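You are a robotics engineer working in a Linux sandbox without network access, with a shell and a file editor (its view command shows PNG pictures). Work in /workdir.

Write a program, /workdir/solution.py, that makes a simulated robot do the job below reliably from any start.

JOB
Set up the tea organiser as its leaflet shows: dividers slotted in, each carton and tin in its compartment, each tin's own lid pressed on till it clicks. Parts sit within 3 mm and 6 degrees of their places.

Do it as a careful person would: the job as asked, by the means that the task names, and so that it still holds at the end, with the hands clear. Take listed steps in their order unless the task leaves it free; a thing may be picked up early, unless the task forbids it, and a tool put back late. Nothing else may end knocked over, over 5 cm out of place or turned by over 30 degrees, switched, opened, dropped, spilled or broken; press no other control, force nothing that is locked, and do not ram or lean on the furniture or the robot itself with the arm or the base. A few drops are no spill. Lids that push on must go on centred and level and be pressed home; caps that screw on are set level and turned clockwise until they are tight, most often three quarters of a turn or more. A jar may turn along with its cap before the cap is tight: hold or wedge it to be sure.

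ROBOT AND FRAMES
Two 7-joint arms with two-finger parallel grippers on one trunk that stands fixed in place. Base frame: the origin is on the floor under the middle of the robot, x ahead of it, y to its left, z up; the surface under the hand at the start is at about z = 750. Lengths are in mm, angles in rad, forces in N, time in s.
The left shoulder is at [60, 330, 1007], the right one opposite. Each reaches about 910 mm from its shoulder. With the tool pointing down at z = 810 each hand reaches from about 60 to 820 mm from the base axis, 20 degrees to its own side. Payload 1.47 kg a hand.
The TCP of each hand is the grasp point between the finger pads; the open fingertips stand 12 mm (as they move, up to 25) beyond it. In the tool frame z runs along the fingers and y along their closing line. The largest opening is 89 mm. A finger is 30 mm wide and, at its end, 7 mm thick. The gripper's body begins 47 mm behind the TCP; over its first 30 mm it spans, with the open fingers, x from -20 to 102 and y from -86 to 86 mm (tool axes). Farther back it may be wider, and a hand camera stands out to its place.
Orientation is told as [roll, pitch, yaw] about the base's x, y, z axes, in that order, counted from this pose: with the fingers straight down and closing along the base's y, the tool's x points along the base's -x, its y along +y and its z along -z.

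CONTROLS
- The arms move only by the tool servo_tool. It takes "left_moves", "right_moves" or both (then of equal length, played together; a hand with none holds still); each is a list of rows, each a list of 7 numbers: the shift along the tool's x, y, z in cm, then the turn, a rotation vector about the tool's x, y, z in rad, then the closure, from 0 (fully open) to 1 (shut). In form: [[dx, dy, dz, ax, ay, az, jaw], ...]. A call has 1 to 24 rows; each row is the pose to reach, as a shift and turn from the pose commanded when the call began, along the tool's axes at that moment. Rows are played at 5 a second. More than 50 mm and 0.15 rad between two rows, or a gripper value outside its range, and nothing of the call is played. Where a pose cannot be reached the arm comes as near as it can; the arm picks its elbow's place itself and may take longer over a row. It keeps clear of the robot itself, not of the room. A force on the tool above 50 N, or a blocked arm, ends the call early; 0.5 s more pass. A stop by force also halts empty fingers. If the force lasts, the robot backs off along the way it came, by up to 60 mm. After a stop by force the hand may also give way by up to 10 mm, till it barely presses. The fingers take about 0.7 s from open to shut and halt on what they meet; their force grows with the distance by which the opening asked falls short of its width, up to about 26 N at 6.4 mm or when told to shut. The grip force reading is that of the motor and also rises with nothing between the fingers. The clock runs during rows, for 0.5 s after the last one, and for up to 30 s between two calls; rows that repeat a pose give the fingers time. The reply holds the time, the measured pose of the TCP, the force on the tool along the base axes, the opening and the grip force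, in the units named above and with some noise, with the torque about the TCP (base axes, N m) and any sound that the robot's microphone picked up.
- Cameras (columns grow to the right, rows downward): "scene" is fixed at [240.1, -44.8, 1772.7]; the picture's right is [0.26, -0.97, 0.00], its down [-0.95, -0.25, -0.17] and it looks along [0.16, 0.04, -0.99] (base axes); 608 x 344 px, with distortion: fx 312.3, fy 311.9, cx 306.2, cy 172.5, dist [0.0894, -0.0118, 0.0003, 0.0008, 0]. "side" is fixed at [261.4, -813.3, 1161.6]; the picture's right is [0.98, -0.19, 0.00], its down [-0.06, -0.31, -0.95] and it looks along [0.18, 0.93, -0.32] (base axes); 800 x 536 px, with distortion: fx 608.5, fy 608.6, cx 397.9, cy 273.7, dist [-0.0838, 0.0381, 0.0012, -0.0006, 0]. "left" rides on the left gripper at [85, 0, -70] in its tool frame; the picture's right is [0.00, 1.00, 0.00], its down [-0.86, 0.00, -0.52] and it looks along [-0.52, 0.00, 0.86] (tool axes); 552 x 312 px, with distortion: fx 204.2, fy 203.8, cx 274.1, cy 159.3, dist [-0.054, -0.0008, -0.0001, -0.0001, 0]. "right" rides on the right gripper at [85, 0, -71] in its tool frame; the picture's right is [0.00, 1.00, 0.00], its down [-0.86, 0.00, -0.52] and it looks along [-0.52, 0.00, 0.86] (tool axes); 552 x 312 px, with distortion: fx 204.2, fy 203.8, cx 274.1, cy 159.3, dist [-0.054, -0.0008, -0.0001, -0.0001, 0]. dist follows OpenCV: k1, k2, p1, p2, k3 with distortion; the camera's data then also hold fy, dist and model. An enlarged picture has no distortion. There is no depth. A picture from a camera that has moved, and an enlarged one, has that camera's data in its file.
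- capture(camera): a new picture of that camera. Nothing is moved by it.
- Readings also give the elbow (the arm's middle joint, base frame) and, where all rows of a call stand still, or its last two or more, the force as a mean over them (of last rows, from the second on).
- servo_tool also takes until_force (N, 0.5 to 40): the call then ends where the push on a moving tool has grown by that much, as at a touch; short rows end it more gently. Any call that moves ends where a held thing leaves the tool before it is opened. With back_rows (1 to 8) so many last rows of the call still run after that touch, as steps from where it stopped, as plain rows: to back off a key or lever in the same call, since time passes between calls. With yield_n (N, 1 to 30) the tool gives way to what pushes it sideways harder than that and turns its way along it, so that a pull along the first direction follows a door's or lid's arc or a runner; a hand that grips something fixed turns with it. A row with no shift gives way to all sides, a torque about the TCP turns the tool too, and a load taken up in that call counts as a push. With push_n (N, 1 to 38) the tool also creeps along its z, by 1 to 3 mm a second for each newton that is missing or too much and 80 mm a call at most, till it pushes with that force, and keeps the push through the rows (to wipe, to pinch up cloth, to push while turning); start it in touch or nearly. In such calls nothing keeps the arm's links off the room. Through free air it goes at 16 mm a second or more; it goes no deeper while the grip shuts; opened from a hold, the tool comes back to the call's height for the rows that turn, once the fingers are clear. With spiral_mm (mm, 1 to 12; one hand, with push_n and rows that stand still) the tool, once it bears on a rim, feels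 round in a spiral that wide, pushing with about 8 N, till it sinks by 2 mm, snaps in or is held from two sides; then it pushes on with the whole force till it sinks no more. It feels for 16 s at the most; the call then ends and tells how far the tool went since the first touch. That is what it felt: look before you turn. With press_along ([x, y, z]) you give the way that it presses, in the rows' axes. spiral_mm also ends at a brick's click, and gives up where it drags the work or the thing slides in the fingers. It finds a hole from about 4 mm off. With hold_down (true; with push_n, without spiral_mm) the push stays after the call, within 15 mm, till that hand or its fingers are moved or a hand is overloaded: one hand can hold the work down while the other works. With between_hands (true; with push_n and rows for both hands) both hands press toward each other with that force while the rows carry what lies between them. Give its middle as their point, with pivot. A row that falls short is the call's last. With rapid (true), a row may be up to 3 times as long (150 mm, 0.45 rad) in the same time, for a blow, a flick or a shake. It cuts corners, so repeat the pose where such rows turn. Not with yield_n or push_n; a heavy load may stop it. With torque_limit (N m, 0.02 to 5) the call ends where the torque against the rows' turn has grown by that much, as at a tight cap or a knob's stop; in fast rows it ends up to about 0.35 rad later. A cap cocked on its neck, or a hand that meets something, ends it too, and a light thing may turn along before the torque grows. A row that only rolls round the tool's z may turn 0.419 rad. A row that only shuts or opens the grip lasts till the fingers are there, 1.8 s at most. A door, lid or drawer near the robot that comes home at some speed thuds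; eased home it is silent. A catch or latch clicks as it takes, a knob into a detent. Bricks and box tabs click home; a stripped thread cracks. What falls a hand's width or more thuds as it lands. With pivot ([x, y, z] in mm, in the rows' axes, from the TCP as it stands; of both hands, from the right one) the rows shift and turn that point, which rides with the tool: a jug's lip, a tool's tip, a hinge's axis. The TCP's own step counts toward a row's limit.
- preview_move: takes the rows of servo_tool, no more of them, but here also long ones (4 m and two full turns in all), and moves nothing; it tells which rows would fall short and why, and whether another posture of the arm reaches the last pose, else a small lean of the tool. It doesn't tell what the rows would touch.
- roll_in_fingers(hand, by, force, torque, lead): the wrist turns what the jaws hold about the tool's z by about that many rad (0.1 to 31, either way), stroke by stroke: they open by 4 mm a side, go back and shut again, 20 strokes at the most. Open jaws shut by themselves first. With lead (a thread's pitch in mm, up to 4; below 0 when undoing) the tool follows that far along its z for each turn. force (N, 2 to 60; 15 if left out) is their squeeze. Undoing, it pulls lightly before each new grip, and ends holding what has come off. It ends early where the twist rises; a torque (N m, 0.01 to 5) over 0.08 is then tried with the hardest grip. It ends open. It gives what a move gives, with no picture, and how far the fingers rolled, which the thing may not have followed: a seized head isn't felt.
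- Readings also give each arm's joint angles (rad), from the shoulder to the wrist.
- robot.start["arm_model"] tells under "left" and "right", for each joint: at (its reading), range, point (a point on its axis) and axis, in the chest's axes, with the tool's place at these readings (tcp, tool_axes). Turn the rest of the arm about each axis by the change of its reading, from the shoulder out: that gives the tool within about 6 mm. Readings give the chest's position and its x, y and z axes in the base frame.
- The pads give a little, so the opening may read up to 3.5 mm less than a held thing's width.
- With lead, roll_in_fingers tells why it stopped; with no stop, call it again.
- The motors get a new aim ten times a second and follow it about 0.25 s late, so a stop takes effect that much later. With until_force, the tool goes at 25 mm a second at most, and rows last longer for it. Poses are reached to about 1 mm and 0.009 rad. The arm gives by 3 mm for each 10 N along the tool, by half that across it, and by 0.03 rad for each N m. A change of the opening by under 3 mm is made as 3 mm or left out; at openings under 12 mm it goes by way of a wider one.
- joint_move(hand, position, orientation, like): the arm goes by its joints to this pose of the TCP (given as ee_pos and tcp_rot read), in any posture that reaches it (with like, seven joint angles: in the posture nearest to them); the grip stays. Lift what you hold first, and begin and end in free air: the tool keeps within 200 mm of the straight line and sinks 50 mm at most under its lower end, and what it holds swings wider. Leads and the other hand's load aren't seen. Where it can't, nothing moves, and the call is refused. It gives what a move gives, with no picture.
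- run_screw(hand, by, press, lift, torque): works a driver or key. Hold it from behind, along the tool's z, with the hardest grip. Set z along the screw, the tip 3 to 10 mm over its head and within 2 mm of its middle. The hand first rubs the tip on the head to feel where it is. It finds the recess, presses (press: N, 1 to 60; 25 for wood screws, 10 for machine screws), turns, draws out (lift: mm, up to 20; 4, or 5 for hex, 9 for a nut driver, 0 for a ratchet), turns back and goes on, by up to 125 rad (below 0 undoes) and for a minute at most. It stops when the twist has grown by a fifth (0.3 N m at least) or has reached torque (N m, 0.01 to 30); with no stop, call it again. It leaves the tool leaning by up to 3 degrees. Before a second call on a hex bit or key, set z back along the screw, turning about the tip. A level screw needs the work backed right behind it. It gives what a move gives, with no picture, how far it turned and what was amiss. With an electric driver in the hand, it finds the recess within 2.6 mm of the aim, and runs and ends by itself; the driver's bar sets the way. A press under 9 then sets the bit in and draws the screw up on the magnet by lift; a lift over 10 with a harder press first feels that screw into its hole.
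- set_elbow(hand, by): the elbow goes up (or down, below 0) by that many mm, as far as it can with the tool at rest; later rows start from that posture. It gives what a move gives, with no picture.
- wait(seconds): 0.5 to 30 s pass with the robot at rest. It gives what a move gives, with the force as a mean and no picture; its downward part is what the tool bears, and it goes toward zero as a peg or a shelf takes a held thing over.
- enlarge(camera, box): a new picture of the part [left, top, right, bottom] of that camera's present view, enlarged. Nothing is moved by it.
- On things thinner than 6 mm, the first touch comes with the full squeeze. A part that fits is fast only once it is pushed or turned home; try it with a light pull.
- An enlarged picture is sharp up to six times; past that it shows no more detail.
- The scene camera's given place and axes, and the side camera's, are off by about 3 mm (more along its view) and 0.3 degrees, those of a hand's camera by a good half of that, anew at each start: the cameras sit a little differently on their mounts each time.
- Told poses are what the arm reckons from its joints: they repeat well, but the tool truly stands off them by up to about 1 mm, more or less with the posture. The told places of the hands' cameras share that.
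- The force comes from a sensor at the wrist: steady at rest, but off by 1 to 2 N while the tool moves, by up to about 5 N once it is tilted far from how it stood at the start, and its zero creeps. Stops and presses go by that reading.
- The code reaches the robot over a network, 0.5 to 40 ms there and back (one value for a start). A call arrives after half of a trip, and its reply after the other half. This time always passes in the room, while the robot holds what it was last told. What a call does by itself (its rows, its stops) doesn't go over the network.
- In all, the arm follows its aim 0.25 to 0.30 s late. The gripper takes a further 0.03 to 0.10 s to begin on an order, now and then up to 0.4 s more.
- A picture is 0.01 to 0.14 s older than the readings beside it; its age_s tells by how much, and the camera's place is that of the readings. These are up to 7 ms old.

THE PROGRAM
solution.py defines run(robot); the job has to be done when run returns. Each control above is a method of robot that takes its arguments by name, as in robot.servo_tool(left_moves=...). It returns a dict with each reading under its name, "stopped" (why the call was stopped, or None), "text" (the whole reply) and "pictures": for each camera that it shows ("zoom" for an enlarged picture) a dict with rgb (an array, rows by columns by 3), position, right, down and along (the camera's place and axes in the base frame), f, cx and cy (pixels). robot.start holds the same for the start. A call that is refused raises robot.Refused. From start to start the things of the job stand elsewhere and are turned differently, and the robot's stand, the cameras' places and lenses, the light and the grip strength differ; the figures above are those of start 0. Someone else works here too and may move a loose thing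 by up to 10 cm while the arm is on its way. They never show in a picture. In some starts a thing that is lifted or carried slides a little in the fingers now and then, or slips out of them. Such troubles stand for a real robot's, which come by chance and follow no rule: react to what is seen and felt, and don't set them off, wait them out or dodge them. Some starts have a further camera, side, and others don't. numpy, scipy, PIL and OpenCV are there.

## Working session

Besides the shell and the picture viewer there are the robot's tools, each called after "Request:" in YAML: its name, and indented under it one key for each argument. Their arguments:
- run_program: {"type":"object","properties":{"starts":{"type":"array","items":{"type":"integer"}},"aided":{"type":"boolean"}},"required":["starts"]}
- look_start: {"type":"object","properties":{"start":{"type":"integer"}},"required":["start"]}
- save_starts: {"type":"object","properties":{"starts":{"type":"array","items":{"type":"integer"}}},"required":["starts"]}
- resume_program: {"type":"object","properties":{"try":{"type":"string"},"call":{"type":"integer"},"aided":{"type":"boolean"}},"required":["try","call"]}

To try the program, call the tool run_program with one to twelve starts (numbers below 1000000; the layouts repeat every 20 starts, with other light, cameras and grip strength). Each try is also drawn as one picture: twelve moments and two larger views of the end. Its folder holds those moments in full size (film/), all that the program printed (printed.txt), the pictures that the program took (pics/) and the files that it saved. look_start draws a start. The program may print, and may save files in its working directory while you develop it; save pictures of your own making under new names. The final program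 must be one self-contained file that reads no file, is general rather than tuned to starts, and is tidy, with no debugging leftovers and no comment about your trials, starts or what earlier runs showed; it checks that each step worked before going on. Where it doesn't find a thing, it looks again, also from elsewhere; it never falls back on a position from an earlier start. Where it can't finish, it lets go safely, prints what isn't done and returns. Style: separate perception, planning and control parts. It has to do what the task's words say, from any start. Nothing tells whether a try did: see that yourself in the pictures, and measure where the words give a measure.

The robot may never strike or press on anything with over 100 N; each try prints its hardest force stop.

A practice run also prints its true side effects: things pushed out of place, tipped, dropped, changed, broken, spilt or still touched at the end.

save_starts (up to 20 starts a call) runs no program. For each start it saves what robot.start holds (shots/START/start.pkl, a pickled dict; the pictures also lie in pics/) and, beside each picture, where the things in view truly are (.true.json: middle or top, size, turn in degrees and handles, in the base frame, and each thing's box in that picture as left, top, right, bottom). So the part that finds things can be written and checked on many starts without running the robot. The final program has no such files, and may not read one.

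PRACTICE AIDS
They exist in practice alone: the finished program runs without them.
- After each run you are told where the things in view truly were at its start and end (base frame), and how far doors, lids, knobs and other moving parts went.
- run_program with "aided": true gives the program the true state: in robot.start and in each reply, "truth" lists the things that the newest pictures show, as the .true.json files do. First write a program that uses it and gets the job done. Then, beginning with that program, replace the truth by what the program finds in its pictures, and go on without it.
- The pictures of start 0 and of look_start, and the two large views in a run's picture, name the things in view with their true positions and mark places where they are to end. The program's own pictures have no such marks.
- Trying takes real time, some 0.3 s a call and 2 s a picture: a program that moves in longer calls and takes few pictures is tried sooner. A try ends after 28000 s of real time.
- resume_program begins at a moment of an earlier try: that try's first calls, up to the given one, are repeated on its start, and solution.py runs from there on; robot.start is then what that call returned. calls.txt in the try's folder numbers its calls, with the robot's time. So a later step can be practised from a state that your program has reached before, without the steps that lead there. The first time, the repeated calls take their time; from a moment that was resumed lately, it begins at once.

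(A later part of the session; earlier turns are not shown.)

```bash
cd /workdir; wc -l src/*.py; cat src/f_job.py
```

```text
   166 src/a_geometry.py
   256 src/b_models.py
   829 src/c_perception.py
   369 src/d_planning.py
   257 src/e_control.py
   518 src/f_job.py
  2395 total
from e_control import *
# ======================================================================================
# The job
# ======================================================================================

MOVES_PER_PART = 24
HOVER = {'divider': RIM - FLOOR + 3.0, 'lid': TRANSIT - TABLE - FLOOR - LID_SEAT}


def hover(part):
    """How high over its seat a part is lined up."""
    return UP * HOVER.get(part.kind, RIM - FLOOR + 10.0)


def around(part, margin):
    return part.pose @ part.shape.corners(margin)


class Job:
    def __init__(self, robot):
        self.robot, self.scene = robot, Scene()
        self.hands = [Hand(robot, 'right'), Hand(robot, 'left')]
        self.arms = [hand.arm for hand in self.hands]
        self.plan = None          # by which the part in hand was taken
        self.failed = []          # the tool poses of grips that did not work
        self.moves, self.searches = Counter(), Counter()      # how many each part has taken
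        self.stand_leeway = 42.0  # how much farther the stand may be moved

    def hand_of(self, arm):
        return self.hands[self.arms.index(arm)]

    def other(self, hand):
        return self.hands[1 - self.hands.index(hand)]

    def loaded_hand(self):
        return next((hand for hand in self.hands if hand.part), None)

    def hand_for(self, arm):
        """The hand of that arm, once the other one is out of its way."""
        hand = self.hand_of(arm)
        self.other(hand).park()
        return hand

    def hand_near(self, point):
        """The hand that holds a part, else the one that is best placed to look at the point."""
        def effort(hand):
            return np.linalg.norm(point - hand.arm.shoulder) + 150 * hand.parked - 1000 * bool(hand.part)

        return self.hand_for(min(self.hands, key=effort).arm)

    # ---- The first look at the table ----------------------------------------------------

    def overview(self):
        """Views of the whole table, by camera: from the scene's, and from two places for each hand."""
        for hand in self.hands:
            hand.park()
        whole = View(self.robot.start['pictures']['scene'])
        box = frame_around(whole, whole.project(grid((210, 760), (-360, 330), [TABLE + 30]).reshape(-1, 3)))
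        views = {None: [View(self.robot.enlarge(camera='scene', box=box)['pictures']['zoom'])]}
        for hand in self.hands:
            side, views[hand] = hand.arm.side, []
            self.hand_for(hand.arm)
            for x, y, yaw in ((470, 270, -np.pi / 2), (275, 110, 0.0)):
                hand.travel(tool_pose(x, y * side, 1060, yaw * side))
                views[hand].append(hand.look())
        for hand, taken in views.items():
            for view in taken:
                view.table_tone = view.measure_table_tone()
            if hand:
                hand.table_tone = taken[-1].table_tone
        return views

    def calibrate(self, hand):
        """Looks at the organiser from its four sides, which corrects the camera's mounting."""
        organiser = self.scene.organiser
        self.hand_for(hand.arm)
        yaws = organiser.pose.yaw + np.arange(4) * np.pi / 2
        poses = [hand.arm.nearest_pose(tool_pose(*organiser.pose.p[:2], TABLE + 175, yaw) @ (40, 0, 0), yaw)
                 for yaw in yaws]
        views = []
        for pose in sorted(poses, key=hand.arm.spin, reverse=hand.arm.spin(hand.aim) > 0):
            hand.travel(pose)
            hand.move(pose)
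            views.append(hand.look(around(organiser, 4)))
        correction, fit = calibrate(organiser.shape, organiser.pose, views, ())
        if fit.support < 0.8:
            raise Setback('the organiser is not where it was seen')
        hand.correction, organiser.pose = correction, fit.pose.levelled(TABLE)
        return views

    def hunt(self, part, views):
        """Searches the views for a part, and adds views from all over the table till it shows."""
        lookouts = [(arm, np.array([x, y * arm.side, TABLE]))
                    for x, y in ((640, 150), (380, 260)) for arm in self.arms]
        while not self.scene.find(part, views):
            if not lookouts:
                raise Setback(f'the {part.name} was not found')
            arm, point = lookouts.pop(0)
            views += self.look_around(self.hand_for(arm), point)

    def confirm(self, part, views):
        """Searches on till a look from close by bears out where the part was found."""
        for _ in range(3):
            close_views = self.look_around(self.hand_near(part.pose.p), part.pose.p)
            if self.scene.sight(part, close_views):
                return
            views += close_views
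            self.hunt(part, views)
        raise Setback(f'the {part.name} was not found')

    def survey(self):
        """Finds all parts and whatever else stands on the table."""
        scene = self.scene
        for part in scene.parts:
            part.pose = None
        taken = self.overview()
        views = sum(taken.values(), [])
        scene.find_table(views)
        self.hunt(scene.organiser, views)
        close_views = []
        for hand in self.hands[::-1]:
            close_views += self.calibrate(hand)
            for view in taken[hand]:
                view.camera = view.told.nudged(hand.correction)
        align(taken[None][0], scene.organiser)
        standing = scene.of_kind('stand', 'lid', 'tin', 'carton')
        for part in sorted(standing, key=lambda part: part.colour == 'white'):
            self.hunt(part, views)
            if part.colour == 'white':            # so is much else, such as cups and leaflets
                self.confirm(part, views)
        scene.find_dividers(views)
        if not scene.find_front(views + close_views):
            raise Setback('the name plate was not found')
        scene.map_clutter(views)

    # ---- Keeping track of the parts -----------------------------------------------------

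    @staticmethod
    def look_around(hand, point, half_width=150, turned=0.0):
        """Views of the table around the point, from three sides."""
        frame = point * (1, 1, 0) + grid(*[(-half_width, half_width)] * 2, [TABLE + 30]).reshape(-1, 3)
        if not hand.part:
            hand.rise(HIGH)
            hand.set_opening(FULL_OPENING)
        views = []
        for spin in np.array([2.1, 0.0, -2.1]) * np.sign(hand.arm.spin(hand.aim) or 1):
            hand.travel(hand.arm.lookout(point, spin + turned))
            views.append(hand.look(frame))
        return views

    def look_for(self, part):
        """Finds a part that has been moved or has fallen near its last place, each time from other sides.
        If it is not there, views of the whole table tell where to look next."""
        scene, point = self.scene, part.pose @ part.shape.middle
        turned = (0.0, 0.6, -0.6)[self.searches[part] % 3]
        self.searches[part] += 1
        views, area = self.look_around(self.hand_near(point), point, 150, turned), point[:2] + [[-130], [130]]
        if not scene.refind(part, views, area):
            scene.refind(part, views + sum(self.overview().values(), []), WORK_AREA, least_support=0.0)
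            raise Setback('it was not found')
        part.doubted = False
        scene.recheck(scene.known(part, scene.organiser), views, area)

    def watch(self, hand, part):
        """Takes a close look at a part, which has to be about where it is expected."""
        expected, view = around(part, 0), hand.look(around(part, 10))
        if not self.scene.sight(part, [view]) or np.linalg.norm(around(part, 0) - expected, axis=1).max() > 6:
            part.doubted = True
            raise Setback('it is not where it was seen')
        return view

    def check(self, hand, part):
        """Sees how a part sits in the organiser.  With both seen from one spot, the arm's error drops out."""
        organiser = self.scene.organiser
        self.scene.sight(organiser, [hand.look(around(organiser, 5))])
        part.doubted = not self.scene.sight(part, [hand.look(around(part, 8))])

    def read_tin(self, hand, tin):
        """Looks at the tin's wall from one side after another till an end of its label shows."""
        views = []
        while not tin.label_read:
            views.append(self.watch(hand, tin))
            yaw, certain = read_label(tin.pose, views, self.scene.solids(tin))
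            tin.pose, tin.label_read = Pose.level(*tin.pose.p, yaw), certain or len(views) > 4
            if not tin.label_read:
                rays = [(view.camera.p - tin.pose.p)[:2] for view in views]
                sides = [hand.arm.nearest_pose(tin.pose.p, yaw + np.pi / 2 + end)
                         for end in (-LABEL_SPAN, LABEL_SPAN)]
                hand.travel(min(sides, key=lambda pose: max(pose.R[:2, 0] @ ray for ray in rays)))

    def inspect(self, parts):
        """Looks at the organiser from all round, and at those of the parts that others do not hide."""
        organiser = self.scene.organiser
        views = self.look_around(self.hand_near(organiser.pose.p), organiser.pose.p, 110)
        if not self.scene.sight(organiser, views):
            self.look_for(organiser)
        filled = any(part.kind == 'carton' for part in parts)
        for part in parts:
            if part.pose and not (part.kind == 'divider' and filled):
                part.doubted = not self.scene.sight(part, views)

    # ---- Taking an upright part to its place --------------------------------------------

    def reach_for(self, part, plan, start):
        """Brings the plan's hand high over the start of its way to the part."""
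        hand = self.hand_for(plan.arm)
        hand.travel(start)
        if not hand.near(start.at_height(hand.pose.p[2]), 10.0):
            self.failed.append(part.pose @ plan.grip)
            raise Setback(f'the {hand.name} hand does not get there')
        return hand

    def take(self, hand, part, plan):
        if part.kind == 'divider':
            hand.tare()
        try:
            hand.grasp(part, part.pose, plan)
        except Setback:
            part.doubted = True
            self.failed.append(part.pose @ plan.grip)
            raise
        self.plan, part.pose, part.holder = plan, None, None
        for each in self.hands:
            each.clicked = False
        if part.kind == 'divider' and not hand.lift_free():
            self.let_go(hand)
            raise Setback('it is stuck')

    def heard_click(self):
        """Whether something has clicked since a part was last taken."""
        return any(hand.clicked for hand in self.hands)

    def let_go(self, hand):
        """Opens the hand and lifts it clear.  Where its part has come to rest has yet to be seen."""
        part = hand.part
        part.pose, part.doubted = hand.release(self.plan.width), True
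        hand.rise(hand.safe_height(hand.aim))

    @staticmethod
    def measure_load(hand):
        """Finds the held part in the fingers."""
        shape, held = hand.part.shape, hand.pose @ hand.load
        if shape.kind == 'divider':
            ends = grid((-100, -15), (-8, 8), (5, 9)), grid((60, 100), (-12, 12), (5, 9))
            frames = [hand.pose @ end.reshape(-1, 3) for end in ends]
        else:
            frames = [held @ shape.corners(8)]
        if shape.kind == 'carton':
            shape = squeezed(shape, hand.load.R[1], hand.width)
        fit = locate_held(shape, held, hand.pose, [hand.look(frame, at_load=True) for frame in frames])
        if fit.support > 0.5:
            hand.load = hand.pose.inverse() @ fit.pose

    def seat_pose(self, hand):
        """The pose of the tool with its part in the seat."""
        return hand.part.home.pose @ self.plan.seat @ hand.load.inverse()

    def sighted_seat_pose(self, hand):
        """The same, after a new look at the part's home."""
        home = hand.part.home
        if not self.scene.sight(home, [hand.look(around(home, 5))]):
            self.look_for(home)
            raise Setback(f'the {home.name} is not where it was seen')
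        return self.seat_pose(hand)

    def bring_over(self, hand):
        """Carries the held part to just over its home, and sees how it lies in the fingers by then."""
        above = hover(hand.part)
        hand.carry(self.seat_pose(hand).shifted(above), self.scene)
        self.measure_load(hand)
        goal = self.sighted_seat_pose(hand).shifted(above)
        if hand.pose.p[2] > goal.p[2] + 8:
            hand.steer(lambda: hand.pose.twist_to(goal.at_height(hand.pose.p[2])), 1.0)
            if hand.lower(goal.p[2]):
                raise Setback('it met something on the way down')
            self.measure_load(hand)

    def put(self, hand, nearly_there=False):
        """Lines the held part up by eye and lowers it into its seat.  Returns how high it stays.
        A lid stops just short, or it might click before it is home."""
        part = hand.part
        if nearly_there:
            hand.steer(lambda: hand.pose.twist_to(self.seat_pose(hand).shifted(10 * UP)), 0.5, 26.0)
        else:
            self.bring_over(hand)
            hand.steer(lambda: hand.pose.twist_to(self.sighted_seat_pose(hand).shifted(hover(part))),
                       {'divider': 0.25, 'lid': 0.45}.get(part.kind, 0.7), part.shape.size[0] / 2)
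        seated = self.seat_pose(hand).p[2]
        if part.kind == 'divider':
            hand.sink(seated)
        elif not hand.lower(seated + 10, 10 if part.kind == 'lid' else None):
            hand.lower(seated + (1.5 if part.kind == 'lid' else -8), 6, 3.0)
        height = hand.pose.p[2] - seated
        if (height > 8 and hand.lift_free()) if part.kind == 'divider' else height > 4:
            raise Setback('it does not go in')
        return height

    @staticmethod
    def point_at(hand, part, room):
        """Brings the shut fingers down to the middle of the part's top, from at least so high over it.
        Returns the tool's height at which they touch the part if it is in its seat."""
        top = part.pose.p[2] + part.shape.size[2] + fingertip(0)
        hand.rise(top + room)
        hand.set_opening(0)
        hand.move(tool_pose(*part.pose.p[:2], hand.aim.p[2], hand.aim.yaw))
        hand.lower(top + 1.5, 10, 3.0)
        return top

    def press_lid(self, hand, lid):
        """Presses on the lid, harder each time, till it has clicked."""
        self.point_at(hand, lid, 12)
        for force in (26, 33, 40):
            hand.push(force)
            if self.heard_click():
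                self.scene.close(lid)
                return

    def press_divider(self, hand, divider, height):
        """Presses down a divider that was let go so high over its seat, and feels whether it is home."""
        top = self.point_at(hand, divider, height + 12)
        hand.push(15)
        if hand.pose.p[2] > top + 2:
            divider.holder = None
            raise Setback('it sticks in its grooves')

    def move_to_seat(self, hand, part, plan):
        """Picks the part up and leaves it in its seat.  If it is nearly there, it is not lifted out."""
        inside = part.holder is self.scene.organiser
        hand.set_opening(plan.opening)
        hand.lower((part.pose @ plan.grip).p[2] + GRIP_DEPTH[part.kind] + 10)
        self.watch(hand, part)
        self.take(hand, part, plan)
        try:
            height = self.put(hand, inside and hand.near(self.seat_pose(hand), 20))
        except Setback:
            if not hand.holding or (part.kind == 'lid' and not part.home.done):
                raise
            height = self.put(hand)
        hand.release(plan.width)
        part.pose, part.holder, part.doubted = part.home.pose @ plan.seat, part.home, True
        if part.kind == 'divider' and height > 2:
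            self.press_divider(hand, part, height)

    def bring_home(self, part, plan):
        hand = self.reach_for(part, plan, part.pose @ plan.grip)
        if part.label_unknown:
            return self.read_tin(hand, part)
        if part.holder is self.scene.organiser:
            self.check(hand, part)
        else:
            self.watch(hand, part)
        if part.doubted or (part.done and part.at_home(1.6, 0.06)):
            return
        if not (part.kind == 'lid' and part.holder is part.home and self.heard_click()):
            self.move_to_seat(hand, part, plan)
        if part.kind == 'lid':
            self.press_lid(hand, part)
        hand.rise(HIGH)
        hand.set_opening(FULL_OPENING)
        self.check(hand, part if part.pose else part.home)

    # ---- Standing up a part that has fallen ---------------------------------------------

    def slide(self, part, shift):
        """Draws a part along by the shift, and sees how far it came.  Returns whether there was a way."""
        if shift is None or not (plan := plan_drag(self.scene, part, shift, self.arms)):
            return False
        arm, start = plan
        hand = self.hand_for(arm)
        hand.travel(start)
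        hand.drag(start.p[2], shift)
        self.scene.move(part, part.pose.shifted(shift))
        self.look_for(part)
        return True

    def open_up(self, part):
        """Makes room for the fingers round a part: slides it out, or else the stand a little way off."""
        stand, before = self.scene.stand, self.scene.stand.pose.p
        if self.slide(part, way_out(self.scene, part, self.arms)):
            return
        try:
            if not self.slide(stand, way_aside(self.scene, part, self.stand_leeway)):
                raise Setback('the fingers cannot get at it')
        finally:
            self.stand_leeway -= np.linalg.norm(stand.pose.p - before)

    def rescue(self, part):
        """Takes a part however it lies, or first makes that possible."""
        plan = plan_rescue(self.scene, part, self.arms, self.failed)
        part.doubted = True
        if plan is None:
            return self.open_up(part)
        start = (part.pose @ plan.grip).backed(45)
        hand = self.reach_for(part, plan, start)
        hand.set_opening(plan.opening)
        if hand.lower(start.p[2]):
            self.failed.append(part.pose @ plan.grip)
            raise Setback('the hand met something on the way down')
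        self.take(hand, part, plan)

    def hand_over(self, giver, taker):
        """Passes the held part to the other hand, which grips it from the part's top."""
        plan, offers = plan_handover(giver.part.shape, self.plan, taker.arm)
        giver.rise(giver.safe_height(giver.aim))
        taker.set_opening(plan.opening)
        for offer in offers:
            waiting = {giver: (offer @ self.plan.grip).backed(90), taker: (offer @ plan.grip).backed(90)}
            if all(hand.swing_to(pose) for hand, pose in waiting.items()):
                break
        else:
            raise Setback('the hands cannot meet')
        try:
            giver.move(offer @ self.plan.grip)
            taker.move((offer @ plan.grip).backed(40))
            taker.grasp(giver.part, giver.pose @ giver.load, plan)
            giver.release(self.plan.width, APPROACH_GAP)
            self.plan = plan
        finally:
            empty = taker if giver.part else giver
            empty.move(waiting[empty])

    def set_down(self, hand):
        """Puts the held part on a free spot of the table, upright if the grip allows."""
        goal = plan_set_down(self.scene, hand.part, self.plan, hand.pose)
        if goal is None:
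            raise Setback('there is no room to set it down')
        hand.carry(goal, self.scene)
        if not hand.lower(goal.p[2] + 12):
            hand.lower(goal.p[2] - 6, 8, 5.0)
        self.let_go(hand)

    def put_aside(self, hand):
        """Sets the held part down, by way of the other hand if only that can stand it up.
        A carton would not bear the squeeze of two hands: it is laid down for a better grip."""
        if hand.part.kind != 'carton' and not stands_up(self.plan.grip, self.plan.width):
            with suppress(Setback):
                self.hand_over(hand, self.other(hand))
            hand = self.hand_for(self.plan.arm)
            hand.travel(hand.arm.pose_at(MEETING, hand.arm.spin(hand.aim)))
        self.set_down(hand)

    # ---- The order of work --------------------------------------------------------------

    def make_room(self, part):
        """Takes the tallest carton out again, if the part next to it is too far off to stay as it is."""
        part.hemmed_in = True
        if not part.done:
            tallest = max(self.scene.of_kind('carton'), key=lambda carton: carton.shape.size[2])
            self.rescue(tallest if tallest.holder is part.holder else part)

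    def next_move(self, part):
        """Does what the part needs next."""
        hand = self.loaded_hand()
        if hand and not hand.holding:
            self.let_go(hand)
        elif hand:
            self.put_aside(hand)
        elif part.doubted:
            self.look_for(part)
        elif part.upright and (plan := plan_move(self.scene, part, self.arms, self.failed)):
            self.bring_home(part, plan)
        elif part.holder is self.scene.organiser:
            self.make_room(part)
        else:
            self.rescue(part)

    def finish(self, parts):
        """Works on the parts in their order till all are done.  Before all else it clears up doubts,
        and closes a tin that has its lid lying on it.  Returns whether it had to take hold of any."""
        def urgency(part):
            return part.doubted, part.kind == 'lid' and part.holder is part.home

        trouble, last_plan = 'it does not stay in its place', self.plan
        while not all(part.done for part in parts):
            part = max((part for part in parts if not part.done), key=urgency)
            self.moves[part] += 1
            if self.moves[part] > MOVES_PER_PART:
                raise Setback(f'{part.name}: {trouble}')
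            try:
                self.next_move(part)
            except Setback as setback:
                trouble = setback
        return self.plan is not last_plan

    def work(self):
        try:
            self.survey()
        except Setback:
            self.survey()
        parts = []
        for step in self.scene.steps:
            parts += step
            while self.finish(parts):
                self.inspect(parts)

    def stand_back(self):
        """Puts down whatever is still held, and takes the hands out of the way."""
        for hand in sorted(self.hands, key=lambda hand: hand.part is None):
            with suppress(Setback):
                if hand.holding:
                    self.set_down(hand)
            with suppress(Setback):
                if hand.holding:
                    hand.lower(TABLE)
            with suppress(Setback):
                if hand.part:
                    self.let_go(hand)
                hand.park()


def run(robot):
    job = Job(robot)
    try:
        job.work()
    except Setback as setback:
        left = [part.name for step in job.scene.steps for part in step if not part.done]
        print(f'Stopped ({setback}). Not done: {", ".join(left) or "the last check"}.')
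    job.stand_back()
```

```bash
cd /workdir; cat src/d_planning.py; cat src/e_control.py
```

```text
from c_perception import *
# ======================================================================================
# Planning
# ======================================================================================

TRANSIT = TABLE + 133.0       # a height above everything on the table
HIGH = TRANSIT + 66.0         # the height of an empty hand's TCP when it travels by the joints
GRIP_DEPTH = {'divider': 18.0, 'carton': 24.0, 'tin': 16.5, 'closed tin': 16.5, 'lid': 8.6}
APPROACH_GAP, RELEASE_GAP = 5.0, 2.3      # between each finger and the part
MAX_TILT = 0.88               # of the tool, where it works near the table
MEETING = np.array([450.0, 0.0, 1030.0])  # where one hand passes a part to the other


class Arm:
    """What an arm can reach with its elbow up and its tool pointing about down."""
    SPIN_LIMIT = 2.75
    HAND = hand_points(62.0)

    def __init__(self, side):
        self.side, self.shoulder = side, np.array([60.0, 330.0 * side, 1007.0])
        self.columns = self.shoulder[:2] * [(1, 1), (1, -1)]      # on which the two arms stand
        self.rest = np.array([340.0, 470.0 * side, 1060.0])

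    def bearing(self, point):
        return np.arctan2(*(point - self.shoulder)[1::-1])

    def spin(self, pose):
        """The angle of the last joint."""
        return wrap(self.side * (pose.yaw - self.bearing(pose.p)) - np.pi)

    def pose_at(self, point, spin):
        point = np.array(point, float)
        spin = np.clip(spin, -self.SPIN_LIMIT, self.SPIN_LIMIT)
        return tool_pose(*point, self.bearing(point) + self.side * (spin + np.pi))

    def nearest_pose(self, point, yaw):
        return self.pose_at(point, self.spin(tool_pose(*point, yaw)))

    def lookout(self, point, spin):
        """A pose from which the camera looks down at the point on a slant, as far as the arm reaches."""
        offset = (self.pose_at(point, spin) @ (50, 0, 0) - self.shoulder)[:2]
        offset = unit(offset) * np.clip(np.linalg.norm(offset), 260, 640)
        return self.pose_at((*(self.shoulder[:2] + offset), HIGH + 20), spin)

    def wrist(self, pose):
        """The wrist's place, counted from the shoulder."""
        return pose @ (0, 0, -247.0) - 76.0 * turn(UP * self.bearing(pose.p))[:, 0] - self.shoulder

    def stretch(self, pose):
        return np.linalg.norm(self.wrist(pose))

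    def reaches(self, pose, height):
        """Whether the tool can come down to the pose from the height."""
        return (abs(self.spin(pose)) < self.SPIN_LIMIT
                and all(140 < self.stretch(end) < 628 for end in (pose, pose.at_height(height)))
                and np.linalg.norm((pose @ self.HAND)[:, None, :2] - self.columns, axis=2).min() > 105)

    def posture(self, pose):
        """Joint angles for about that pose.  The elbow stands a little outward: with the upper arm
        upright the shoulder is singular, and passing there would wind its first joint to the end."""
        upper, fore, outward = 298.0, 351.0, 0.4
        stretch = np.clip(self.stretch(pose), fore - upper + 1, upper + fore - 1)
        forward = (np.arccos(unit(self.wrist(pose))[2]) - 0.17
                   - np.arccos((upper ** 2 + stretch ** 2 - fore ** 2) / (2 * upper * stretch)))
        heading, swing = -self.side * self.bearing(pose.p), np.arctan2(outward, forward)
        shoulder = heading - swing, np.hypot(outward, forward), swing
        if shoulder[0] < -2.6:
            shoulder = heading, forward, 0.0
        return [float(angle) for angle in (*shoulder, 1.9, -0.3, 1.2, self.spin(pose))]

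    def route(self, start, goal, least_height):
        """Poses from over the start to over the goal, each at least at its least_height(pose).
        The wrist turns the way that it can."""
        ends = [np.r_[pose.p, self.spin(pose), tool_pose(*pose.p, pose.yaw).twist_to(pose)]
                for pose in (start, goal)]
        change = ends[1] - ends[0]
        count = int(max(np.linalg.norm(change[:2]) / 13, np.linalg.norm(change[3:]) / 0.075)) + 2
        poses = [self.pose_at(state[:3], state[3]).nudged(state[4:]) for state in np.linspace(*ends, count)]
        poses[0], poses[-1] = start, goal
        heights = np.array([least_height(pose) for pose in poses])
        heights[[0, -1]] = np.maximum(heights[[0, -1]], (start.p[2], goal.p[2]))
        apart = abs(np.arange(count)[:, None] - np.arange(count))
        heights = (heights - 24.0 * np.maximum(apart - 1, 0)).max(axis=1)
        return [pose.at_height(height) for pose, height in zip(poses, heights)]


def carrying_height(scene, bulk):
    """A function that tells how high the tool must be in a pose for its bulk to pass over everything."""
    tall = scene.clutter[scene.clutter[:, 2] > TABLE + 35] * (1, 1, 0) + UP * (TRANSIT - 20)
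    parts, clutter = Relief(scene.obstacles(), 15.0), Relief(tall, 25.0)

    def least_height(pose):
        points = pose @ bulk
        under = np.maximum(parts.at(points), clutter.at(points)).clip(min=TABLE + RIM)
        return pose.p[2] + (under + 20 - points[:, 2]).max()

    return least_height


def clearance(tool, opening, obstacles):
    """The least distance between the hand and the obstacles as it comes along its axis to the pose."""
    low, high = hand_boxes(opening).transpose(1, 0, 2)
    low[:, 2] = -np.inf
    local = tool.inverse() @ obstacles
    near = local[((local > low.min(axis=0) - 15) & (local < high.max(axis=0) + 15)).all(axis=1)][:, None]
    gaps = np.maximum(low - near, near - high)
    distances = np.linalg.norm(np.maximum(gaps, 0), axis=2) + np.minimum(gaps.max(axis=2), 0)
    return distances.min(initial=15.0)


def ground_clearance(tool, opening):
    corners = np.array([list(product(*box.T)) for box in hand_boxes(opening)])
    return (tool @ corners)[..., 2].min() - TABLE


@dataclass
class Plan:
    arm: Arm
    grip: Pose                # the tool in the part's frame
    width: float              # of the part between the fingers
    gap: float                # between each finger and the part, as the hand comes at it
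    seat: Pose = None         # where the part is to go, in its home's frame

    @property
    def opening(self):
        return self.width + 2 * self.gap


def gap_for(room):
    """The gap that lets the fingers pass midway between the part and what stands next to it."""
    return np.clip((RELEASE_GAP + room) / 2, RELEASE_GAP, APPROACH_GAP)


def failures_near(tool, failed):
    """How many of the tool poses that have failed are like this one."""
    return sum(abs(tool.twist_to(pose) * [1, 1, 1, 40, 40, 40]).max() < 12 for pose in failed)


# ---- Moving an upright part to its place -------------------------------------------------

def grip_on(part, yaw, lean):
    """The tool's pose in the part's frame.  A divider is held with one end under the camera.
    Leaning fingers take a lid near their lower corners, which alone reach down its low wall."""
    length, width, height = part.shape.size
    along = {'divider': length / 2 - 87.5, 'lid': 8.0 * np.sign(lean)}.get(part.kind, 0.0)
    depth = GRIP_DEPTH[part.kind] - 15.7 * abs(np.sin(lean)) * (part.kind == 'lid')
    tips = tool_pose(0, 0, height - depth, yaw).nudged([along, 0, 0, 0, lean, 0])
    return tips.backed(fingertip(width))


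def plan_move(scene, part, arms, failed):
    """The arm and grip that take the part to its place with the most room; None if there is none."""
    width = part.shape.size[1]
    count = round(2 * np.pi / (part.shape.symmetry or np.pi / 24))
    yaws = np.arange(count) * 2 * np.pi / count
    turns = [0] if part.label_read else range(count)
    around_pick, around_place = scene.obstacles(part), scene.obstacles(part, part.home)
    best_merit, best, best_room = -np.inf, None, 0.0
    for lean in (0.0, 0.12, -0.12, 0.22, -0.22, 0.32, -0.32):
        grips = [grip_on(part, yaw, lean) for yaw in yaws]
        height = TRANSIT + grips[0].p[2]
        picks = [part.pose @ grip for grip in grips]
        drops = [part.home.pose @ part.place @ grip for grip in grips]
        pick_room = [clearance(pose, width + 2 * RELEASE_GAP, around_pick) for pose in picks]
        drop_room = [clearance(pose, width + 2 * RELEASE_GAP, around_place) for pose in drops]
        for arm in arms:
            drop_spins = {j: arm.spin(pose) for j, pose in enumerate(drops) if arm.reaches(pose, height)}
            for i in (i for i, pose in enumerate(picks) if pick_room[i] > 0 and arm.reaches(pose, height)):
                effort = 8 * abs(lean) + 0.003 * arm.stretch(picks[i]) + 3 * failures_near(picks[i], failed)
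                for k in (k for k in turns if (i + k) % count in drop_spins):
                    j = (i + k) % count
                    room = min(pick_room[i], drop_room[j])
                    merit = (min(room, 4.0) + 0.2 * min(pick_room[i], 12.0) + 0.3 * min(drop_room[j], 6.0)
                             - effort - 0.1 * abs(drop_spins[j] - arm.spin(picks[i])))
                    if merit > best_merit:
                        seat = part.place @ Pose.level(0, 0, 0, yaws[k])
                        best_merit, best_room = merit, room
                        best = Plan(arm, grips[i], width, gap_for(pick_room[i]), seat)
        if best_room > 0.5:
            break
    return best


# ---- Standing up a part that has fallen --------------------------------------------------

def any_grips(shape, direction, spread):
    """All grips that come within the spread (rad) of the direction, in the part's frame.
    Each is told as its firmness, the tool's pose and the width between the fingers."""
    skin = shape.skin(2.0)[0] - shape.middle
    closings = np.eye(3) if shape.symmetry else [UP, *circle(1, 0, 24)[:12]]
    for closing, angle in product(closings, np.arange(24) * np.pi / 12):
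        approach = turn(closing * angle) @ (UP if closing[2] < 0.5 else np.eye(3)[1])
        across, width = np.cross(closing, approach), 2 * (skin @ closing).max()
        if width > 80 or approach @ direction < np.cos(spread):
            continue
        face = skin[skin @ closing > width / 2 - 0.15] @ np.column_stack([across, approach])
        for offset, depth, side in product((0, -20, 20, -40, 40), (31, 22, 15, 8.5, 5.5, 2.7), (1, -1)):
            under = face[abs(face[:, 0] - offset) < 11]
            if len(under) > 3 and depth > min(np.ptp(under[:, 1]), 5):
                tip = under[:, 1].min() + depth
                lever = np.linalg.norm(under[under[:, 1] < tip].mean(axis=0))
                tips = Pose(shape.middle + offset * across + tip * approach,
                            np.column_stack([side * across, side * closing, approach]))
                yield np.log(min(depth, 15)) * 2 - lever / 20, tips.backed(fingertip(width)), width


def stands_up(grip, width):
    """Whether a hand with that grip can stand the part upright on the table."""
    return -grip.R[2, 2] > np.cos(MAX_TILT) and ground_clearance(grip.shifted(UP * TABLE), width) > 0.5


def rescue_grips(part, failed):
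    """The grips that a part allows as it lies, each with its merit and width.  The best come first:
    those that can stand it up."""
    options, own = [], part.pose @ part.shape.points
    for firmness, grip, width in any_grips(part.shape, -part.pose.R[2], MAX_TILT):
        tool = part.pose @ grip
        lays_down = part.kind == 'carton' and grip.R[2, 2] < 0.75
        gain = (9 - 2 * grip.tilt) * stands_up(grip, width) + 6 * lays_down - 3 * (width > 60)
        options.append((firmness + gain - 3 * tool.tilt - 3 * failures_near(tool, failed), grip, width))
    for merit, grip, width in sorted(options, key=lambda option: -option[0]):
        tool = part.pose @ grip
        if ground_clearance(tool, width) > 0.5 and clearance(tool, width + 2 * RELEASE_GAP + 6, own) > 0.5:
            yield merit, grip, width


def easiest_arm(arms, *poses):
    """The arm that comes down to the poses with most ease; None if neither can."""
    able = [arm for arm in arms if all(arm.reaches(pose, HIGH) for pose in poses)]
    return min(able, key=lambda arm: abs(arm.stretch(poses[0]) - 420) + 40 * abs(arm.spin(poses[0])),
               default=None)


def plan_rescue(scene, part, arms, failed):
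    """The best grip on a part however it lies that the things around leave room for, or None."""
    obstacles = scene.obstacles(part)
    best_merit, best = -np.inf, None
    for merit, grip, width in rescue_grips(part, failed):
        if merit + 4.0 < best_merit:
            break
        arm = easiest_arm(arms, part.pose @ grip)
        room = clearance(part.pose @ grip, width + 2 * RELEASE_GAP, obstacles)
        if arm and room > -0.5 and merit + min(room, 4.0) > best_merit:
            best_merit, best = merit + min(room, 4.0), Plan(arm, grip, width, gap_for(room))
    return best


def free_shifts(scene, part, directions, limit):
    """Shifts in the directions, the shortest first, by which a part can slide without meeting anything."""
    points, clutter = part.pose @ part.shape.points, Relief(scene.clutter, 5.0)
    solids = scene.solids(part, *scene.riders(part))
    least_gap = min(1.0, *(solid.distance(points).min() for solid in solids)) - 1.5

    def free(moved):
        return (scene.table.distance(moved.mean(axis=0)) < -15 and (clutter.at(moved) <= TABLE).all()
                and all(solid.distance(moved).min() > least_gap for solid in solids))

    for distance in np.arange(5, limit, 5.0):
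        directions = [direction for direction in directions if free(points + distance * direction)]
        yield from (distance * direction for direction in directions)


def way_out(scene, part, arms):
    """The shortest shift that brings a part to where there is room to grip it, or None."""
    obstacles = scene.obstacles(part)
    heights = Relief(obstacles, 0.0)
    tools = [(part.pose @ grip, part.pose @ grip @ hand_points(width + 2), width + 2 * RELEASE_GAP)
             for _, grip, width in islice(rescue_grips(part, []), 16)]
    for shift in free_shifts(scene, part, circle(1, 0, 120), 170):
        for tool, hand, opening in tools:
            if ((heights.at(hand + shift) < hand[:, 2]).all() and easiest_arm(arms, tool.shifted(shift))
                    and clearance(tool.shifted(shift), opening, obstacles) > 2.0):
                return shift
    return None


def way_aside(scene, part, limit):
    """The longest shift of the stand away from a part that lies next to it, or None."""
    points = part.pose @ part.shape.points
    if part.holder or min(solid.distance(points).min() for solid in scene.stand.solids()) > 20:
        return None
    across = scene.stand.pose.R[:, 1]
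    away = across * np.sign(across @ (scene.stand.pose.p - points.mean(axis=0)))
    return max(free_shifts(scene, scene.stand, [away], limit), key=np.linalg.norm, default=None)


def plan_drag(scene, part, shift, arms):
    """The arm and the pose in which its shut fingers can bear on a part and shift it so, or None."""
    pile = [part, *scene.riders(part)]
    points = np.vstack([each.pose @ each.shape.skin(2.0)[0] for each in pile])
< truncated lines 291-319 >
... giving, taking = giver.grip.R[:, 2], plan.grip.R[:, 2]
    in_part = axes_from(taking - giving, taking + giving + 0.01 * giver.grip.R[:, 0])
    opposed = giving @ taking < -0.8
    poses = []
    for roll in np.arange(-5.9, 6) * np.pi / 6 if opposed else (0.0, -0.4, 0.4):
        axes = turn([0, roll, 0]) @ axes_from(np.array([0, giver.arm.side, 0]), -UP) @ in_part.T
        poses.append(Pose(MEETING - axes @ shape.middle, axes))
    if opposed:
        poses.sort(key=lambda pose: -(pose @ giver.grip).R[2, 0] - (pose @ plan.grip).R[2, 0])
    return plan, poses


def stance(shape, plan):
    """How the plan's grip can put a part on the table: upright if it can, else lying as low as it can."""
    if stands_up(plan.grip, plan.width):
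        return Pose(UP * TABLE)
    _, closing, approach = plan.grip.R.T
    sides = circle(1, 0, 4 if shape.symmetry else 24)
    ups = [up for up in (-UP, *sides) if -approach @ up > np.cos(MAX_TILT)]
    up = min(ups or [-approach], key=lambda up: np.ptp(shape.points @ up) + approach @ up)
    axes = axes_from(UP, np.eye(3)[1]) @ axes_from(up, closing).T
    return Pose(UP * (TABLE - (shape.points @ up).min()) - (axes @ shape.middle) * (1, 1, 0), axes)


def plan_set_down(scene, part, plan, start):
    """The tool's pose that puts the held part on a free spot of the table near the start, or None.
    A carton that has to lie is laid so that a slanted grip can get at its top."""
    rest, obstacles = stance(part.shape, plan), scene.obstacles()
    grips = [rest @ plan.grip]
    if part.kind == 'carton' and abs(rest.R[2, 2]) < 0.5:
        slanted = [rest @ grip_on(part, k * np.pi / 2, np.pi / 4) for k in range(4)]
        grips.append(min(slanted, key=lambda tool: tool.R[2, 2]))
    spots = grid(*(np.arange(low, high, 12.0) for low, high in WORK_AREA.T), [0.0]).reshape(-1, 3)
    spots = spots[abs(np.linalg.norm((spots - plan.arm.shoulder)[:, :2], axis=1) - 440) < 170]
    outline = rest @ part.shape.skin(12.0)[0]
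    options = []
    for margin in (30.0, 15.0):
        relief = Relief(obstacles, margin)
        for turned in (Pose.level(0, 0, 0, k * np.pi / 6) for k in range(12)):
            prints = spots[:, None] + turned @ outline
            free = (relief.at(prints) <= TABLE).all(axis=1)
            free[free] = (scene.table.distance(prints[free]) < -margin).all(axis=1)
            effort = 40 * abs(wrap((turned @ grips[0]).yaw - start.yaw)) - 8 * margin
            options += [(effort + np.linalg.norm((spot - start.p)[:2]), turned.shifted(spot))
                        for spot in spots[free]]
    for _, place in sorted(options, key=lambda option: option[0]):
        tools = [place @ grip for grip in grips]
        if all(plan.arm.reaches(tool, HIGH) for tool in tools) and all(
                clearance(tool, plan.width + 2 * APPROACH_GAP, obstacles) > 10 for tool in tools):
            return tools[0]
    return None
from d_planning import *
# ======================================================================================
# Control
# ======================================================================================

ROWS_PER_SECOND, MAX_ROWS = 5, 24
ROW_UNITS = np.array([0.1, 0.1, 0.1, 1, 1, 1])            # rows tell shifts in cm
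EMPTY_PACE, LOADED_PACE = (210.0, 0.7), (75.0, 0.45)      # mm/s and rad/s


class Setback(Exception):
    """A move did not work as planned."""


class Hand:
    """One arm with its gripper and camera."""

    def __init__(self, robot, name):
        self.robot, self.name = robot, name
        self.arm = Arm(1 if name == 'left' else -1)
        self.clicked = False                       # whether a click was heard while it moved
        self.read(robot.start)
        self.zero = self.wrench
        self.aim = self.pose                       # the commanded pose, which the rows count from
        self.opening = FULL_OPENING
        self.part, self.load = None, None          # the part that it took, and its pose in the tool frame
        self.least_width = 0.0                     # any less between the fingers, and the part is gone
        self.parked = False
        self.correction = np.zeros(6)
        self.table_tone = None
        self.start_view = View(robot.start['pictures'][name])
        self.mount = self.pose.inverse() @ self.start_view.told

    # ---- Sensing ------------------------------------------------------------------------

    def read(self, reply):
        def value(key):
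            return np.array(reply[f'{self.name}_{key}'], float)

        axes = Rotation.from_euler('xyz', value('tcp_rot')).as_matrix() @ POINTING_DOWN
        self.pose, self.width = Pose(value('ee_pos'), axes), float(value('grip_width'))
        self.wrench = np.r_[value('contact_force'), value('moment')]
        self.clicked |= 'snap' in reply.get('text', '')

    def feel(self):
        """The force and the torque on the tool at rest, as a mean, counted from the last tare."""
        readings = []
        for _ in range(3):
            self.read(self.robot.wait(seconds=0.5))
            readings.append(self.wrench)
        self.check_load()
        return np.mean(readings, axis=0) - self.zero

    def tare(self):
        self.zero = self.zero + self.feel()

    @property
    def holding(self):
        return self.part is not None and self.width > self.least_width

    def check_load(self):
        if self.part and not self.holding:
            raise Setback('it slipped out of the fingers')

    def near(self, pose, tolerance=2.0):
        return np.abs(pose.twist_to(self.pose) * [1, 1, 1, 100, 100, 100]).max() < tolerance

    def bulk(self):
        """Points all through the hand and over what it holds, in the tool frame."""
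        points = hand_points(self.width)
        return np.vstack([points, self.load @ self.part.shape.points]) if self.part else points

    def look(self, points=None, at_load=False):
        """A picture from the hand's camera; with points, enlarged around them."""
        if points is None:
            picture = self.robot.capture(camera=self.name)['pictures'][self.name]
        else:
            box = frame_around(self.start_view, self.start_view.project(points, self.pose @ self.mount))
            picture = self.robot.enlarge(camera=self.name, box=box)['pictures']['zoom']
        boxes = hand_boxes(self.width, camera=False, fingers=not (at_load and self.part.kind == 'divider'))
        blockers = [Solid.box(*box).placed(self.pose, 1.0) for box in boxes]
        if self.part and not at_load:
            blockers += [solid.placed(self.pose @ self.load, 0.7) for solid in self.part.shape.solids]
        return View(picture, self.pose @ self.mount, self.correction, blockers, self.table_tone)

    # ---- Moving through free air --------------------------------------------------------

    def follow(self, poses, speed=None, **options):
        """Goes straight from pose to pose, as far as it reaches.  Returns whether a force stopped it."""
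        pace = LOADED_PACE if self.part else EMPTY_PACE
        waypoints, last = [], self.aim
        for pose in poses:
            twist = last.twist_to(pose)
            seconds = max(np.linalg.norm(twist[:3]) / (speed or pace[0]), np.linalg.norm(twist[3:]) / pace[1])
            count = int(seconds * ROWS_PER_SECOND) + 1
            waypoints += [last.nudged(twist * k / count) for k in range(1, count + 1)]
            last = pose
        closure = float(np.clip(1 - self.opening / FULL_OPENING, 0, 1))
        self.parked = False
        while waypoints:
            batch, waypoints = waypoints[:MAX_ROWS], waypoints[MAX_ROWS:]
            rows = [[*map(float, self.aim.twist_to(pose) * ROW_UNITS), closure] for pose in batch]
            try:
                reply = self.robot.servo_tool(**{f'{self.name}_moves': rows}, **options)
            except self.robot.Refused as refusal:
                raise Setback(f'the {self.name} arm refused a move') from refusal
            self.read(reply)
            short = reply['stopped'] or 'out of reach' in reply['text']
            self.aim = self.pose if short else batch[-1]
            if 'left the tool' in (reply['stopped'] or ''):
                self.least_width = np.inf
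            self.check_load()
            if short:
                return bool(reply['stopped'])
        return False

    def move(self, *poses):
        if self.follow([*poses, poses[-1]]):
            raise Setback(f'the {self.name} arm met something')

    def rise(self, height):
        if self.aim.p[2] < height - 1:
            self.move(self.aim.at_height(height))

    def swing_to(self, pose):
        """Goes to the pose by the joints.  Returns whether there was a way."""
        angles = Rotation.from_matrix(pose.R @ POINTING_DOWN).as_euler('xyz')
        try:
            self.read(self.robot.joint_move(hand=self.name, position=pose.p.tolist(),
                                            orientation=angles.tolist(), like=self.arm.posture(pose)))
        except self.robot.Refused:
            return False
        self.aim, self.parked = pose if self.near(pose) else self.pose, False
        self.check_load()
        return True

    def safe_height(self, pose):
        """The height from which the hand may go by the joints, when it is turned like the pose."""
        return HIGH + max(0.0, -(self.bulk() @ pose.R[2]).min() - 26)

    def travel(self, goal):
        """Goes over everything on the table to the pose, or to a safe height above it."""
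        self.rise(self.safe_height(self.aim))
        goal = goal.at_height(max(goal.p[2], self.safe_height(goal)))
        if not self.swing_to(goal):
            self.move(*self.arm.route(self.aim, goal, self.safe_height))

    def carry(self, goal, scene):
        """Takes the load to above the pose, no higher than what stands under its way calls for."""
        route = self.arm.route(self.aim, goal, carrying_height(scene, self.bulk()))
        self.move(route[0], *route)
        if not self.near(route[-1]):
            self.travel(route[-1])
            self.move(route[-1])
        if not self.near(route[-1], 10.0):
            raise Setback(f'the {self.name} hand does not get there')

    def park(self):
        if not self.parked:
            self.travel(self.arm.pose_at(self.arm.rest, self.arm.spin(self.aim)))
        self.parked = True

    def steer(self, misfit, tolerance, lever=60.0):
        """Corrects the pose till misfit(), a twist, leaves all within lever of the TCP within tolerance.
        The arm ignores small steps, so each correction backs off first in what is to change."""
        tries = np.zeros(2)
        while True:
            error = misfit()
            turned = (abs(error[3:]) - (0.012, 0.012, 0)).max()
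            off = np.array([abs(error[:3] * (1, 1, 0.3)).max(), lever * turned])
            needed = off >= tolerance * (1 + tries / 12)
            if not needed.any():
                return
            if tries.max() >= 10:
                raise Setback(f'the {self.name} hand does not come to its aim')
            gains = needed * np.where(off > 1.0, 1.0, np.maximum(1 / (tries + 1.5), 0.35))
            tries += needed
            goal = self.aim.nudged(error * np.repeat(gains, 3))
            self.move(goal.nudged(np.array([0, 0, -5.0 * needed[0], 0, 0, 0.04 * needed[1]])), goal)

    # ---- Moving into touch --------------------------------------------------------------

    def lower(self, height, speed=None, force=4.0):
        """Goes straight down to the height, or till it touches.  Returns whether it touched."""
        return self.follow([self.aim.at_height(height)], speed, until_force=force)

    def sink(self, height):
        """Goes slowly down to about the height, past light touches that give way.
        Where the load binds, the tool turns about the load's middle the way that the torque drives it."""
        self.tare()
        pivot = Pose(self.load @ self.part.shape.middle)
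        for _ in range(8):
            before = self.pose.p[2]
            self.lower(height - 2.0, 7)
            if self.pose.p[2] < height + 2.0:
                return
            torque = self.feel()[3:] @ self.pose.R[:, 1]
            if abs(torque) > 0.07:
                self.move(self.aim @ pivot @ Pose(R=turn([0, 0.02 * np.sign(torque), 0])) @ pivot.inverse())
            elif self.pose.p[2] > before - 0.7:
                return

    def lift_free(self):
        """Lifts the load a little, and sets it back if more comes up with it.  Returns whether it is free."""
        start = self.aim
        self.move(start.shifted(8 * UP))
        free = self.feel()[2] > -1.5
        if not free:
            self.move(start)
        return free

    def push(self, force):
        """Presses down with the force and lets up again.  Under load the arm springs away from its
        shoulder, which would drag the work along, so it aims toward the shoulder by as much."""
        outward = turn(UP * self.arm.bearing(self.aim.p))[:, 0]
        self.follow([self.aim.shifted(-30 * (UP + 0.3 * outward))], 12, until_force=force)

    def drag(self, height, shift):
        """Bears lightly on what the shut fingers meet at about the height, and draws it along."""
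        self.set_opening(0)
        if not self.lower(height + 8):
            self.lower(height - 6, 8, 3.0)
        if abs(self.pose.p[2] - height) < 5:
            bearing = self.aim.shifted(-4 * UP)
            self.follow([bearing, *[bearing.shifted(shift)] * 2], 30)

    # ---- Gripping -----------------------------------------------------------------------

    def set_opening(self, opening):
        self.opening = float(np.clip(opening, 0, FULL_OPENING))
        self.follow([self.aim] * 2)

    def grasp(self, part, pose, plan):
        """Comes along the tool's axis at the part, which is at the pose, and closes on it."""
        goal, start = pose @ plan.grip, self.aim
        self.steer(lambda: self.pose.twist_to(goal) * (1, 1, 0, 1, 1, 1), 0.6)
        left = self.pose.twist_to(goal)[2]
        touched = self.follow([self.aim.backed(-left)], until_force=4.0)
        if self.pose.twist_to(goal)[2] > 3.0:
            self.move(start)
            raise Setback('the fingers did not get to it')
        if touched:
            self.move(self.aim.backed(0.8))
        load = self.pose.inverse() @ pose
        self.set_opening(0)
        if not -3.5 < self.width - plan.width < 2.5 or self.width < 1.0:
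            self.set_opening(plan.opening)
            self.move(start)
            raise Setback('the fingers did not close on it')
        self.part, self.load, self.least_width = part, load, self.width / 2

    def release(self, width, gap=RELEASE_GAP):
        """Opens the fingers by the gap beyond the width.  Returns where the part then should be."""
        pose = self.pose @ self.load
        self.part, self.load = None, None
        self.set_opening(max(width + 2 * gap, 14))
        return pose
```

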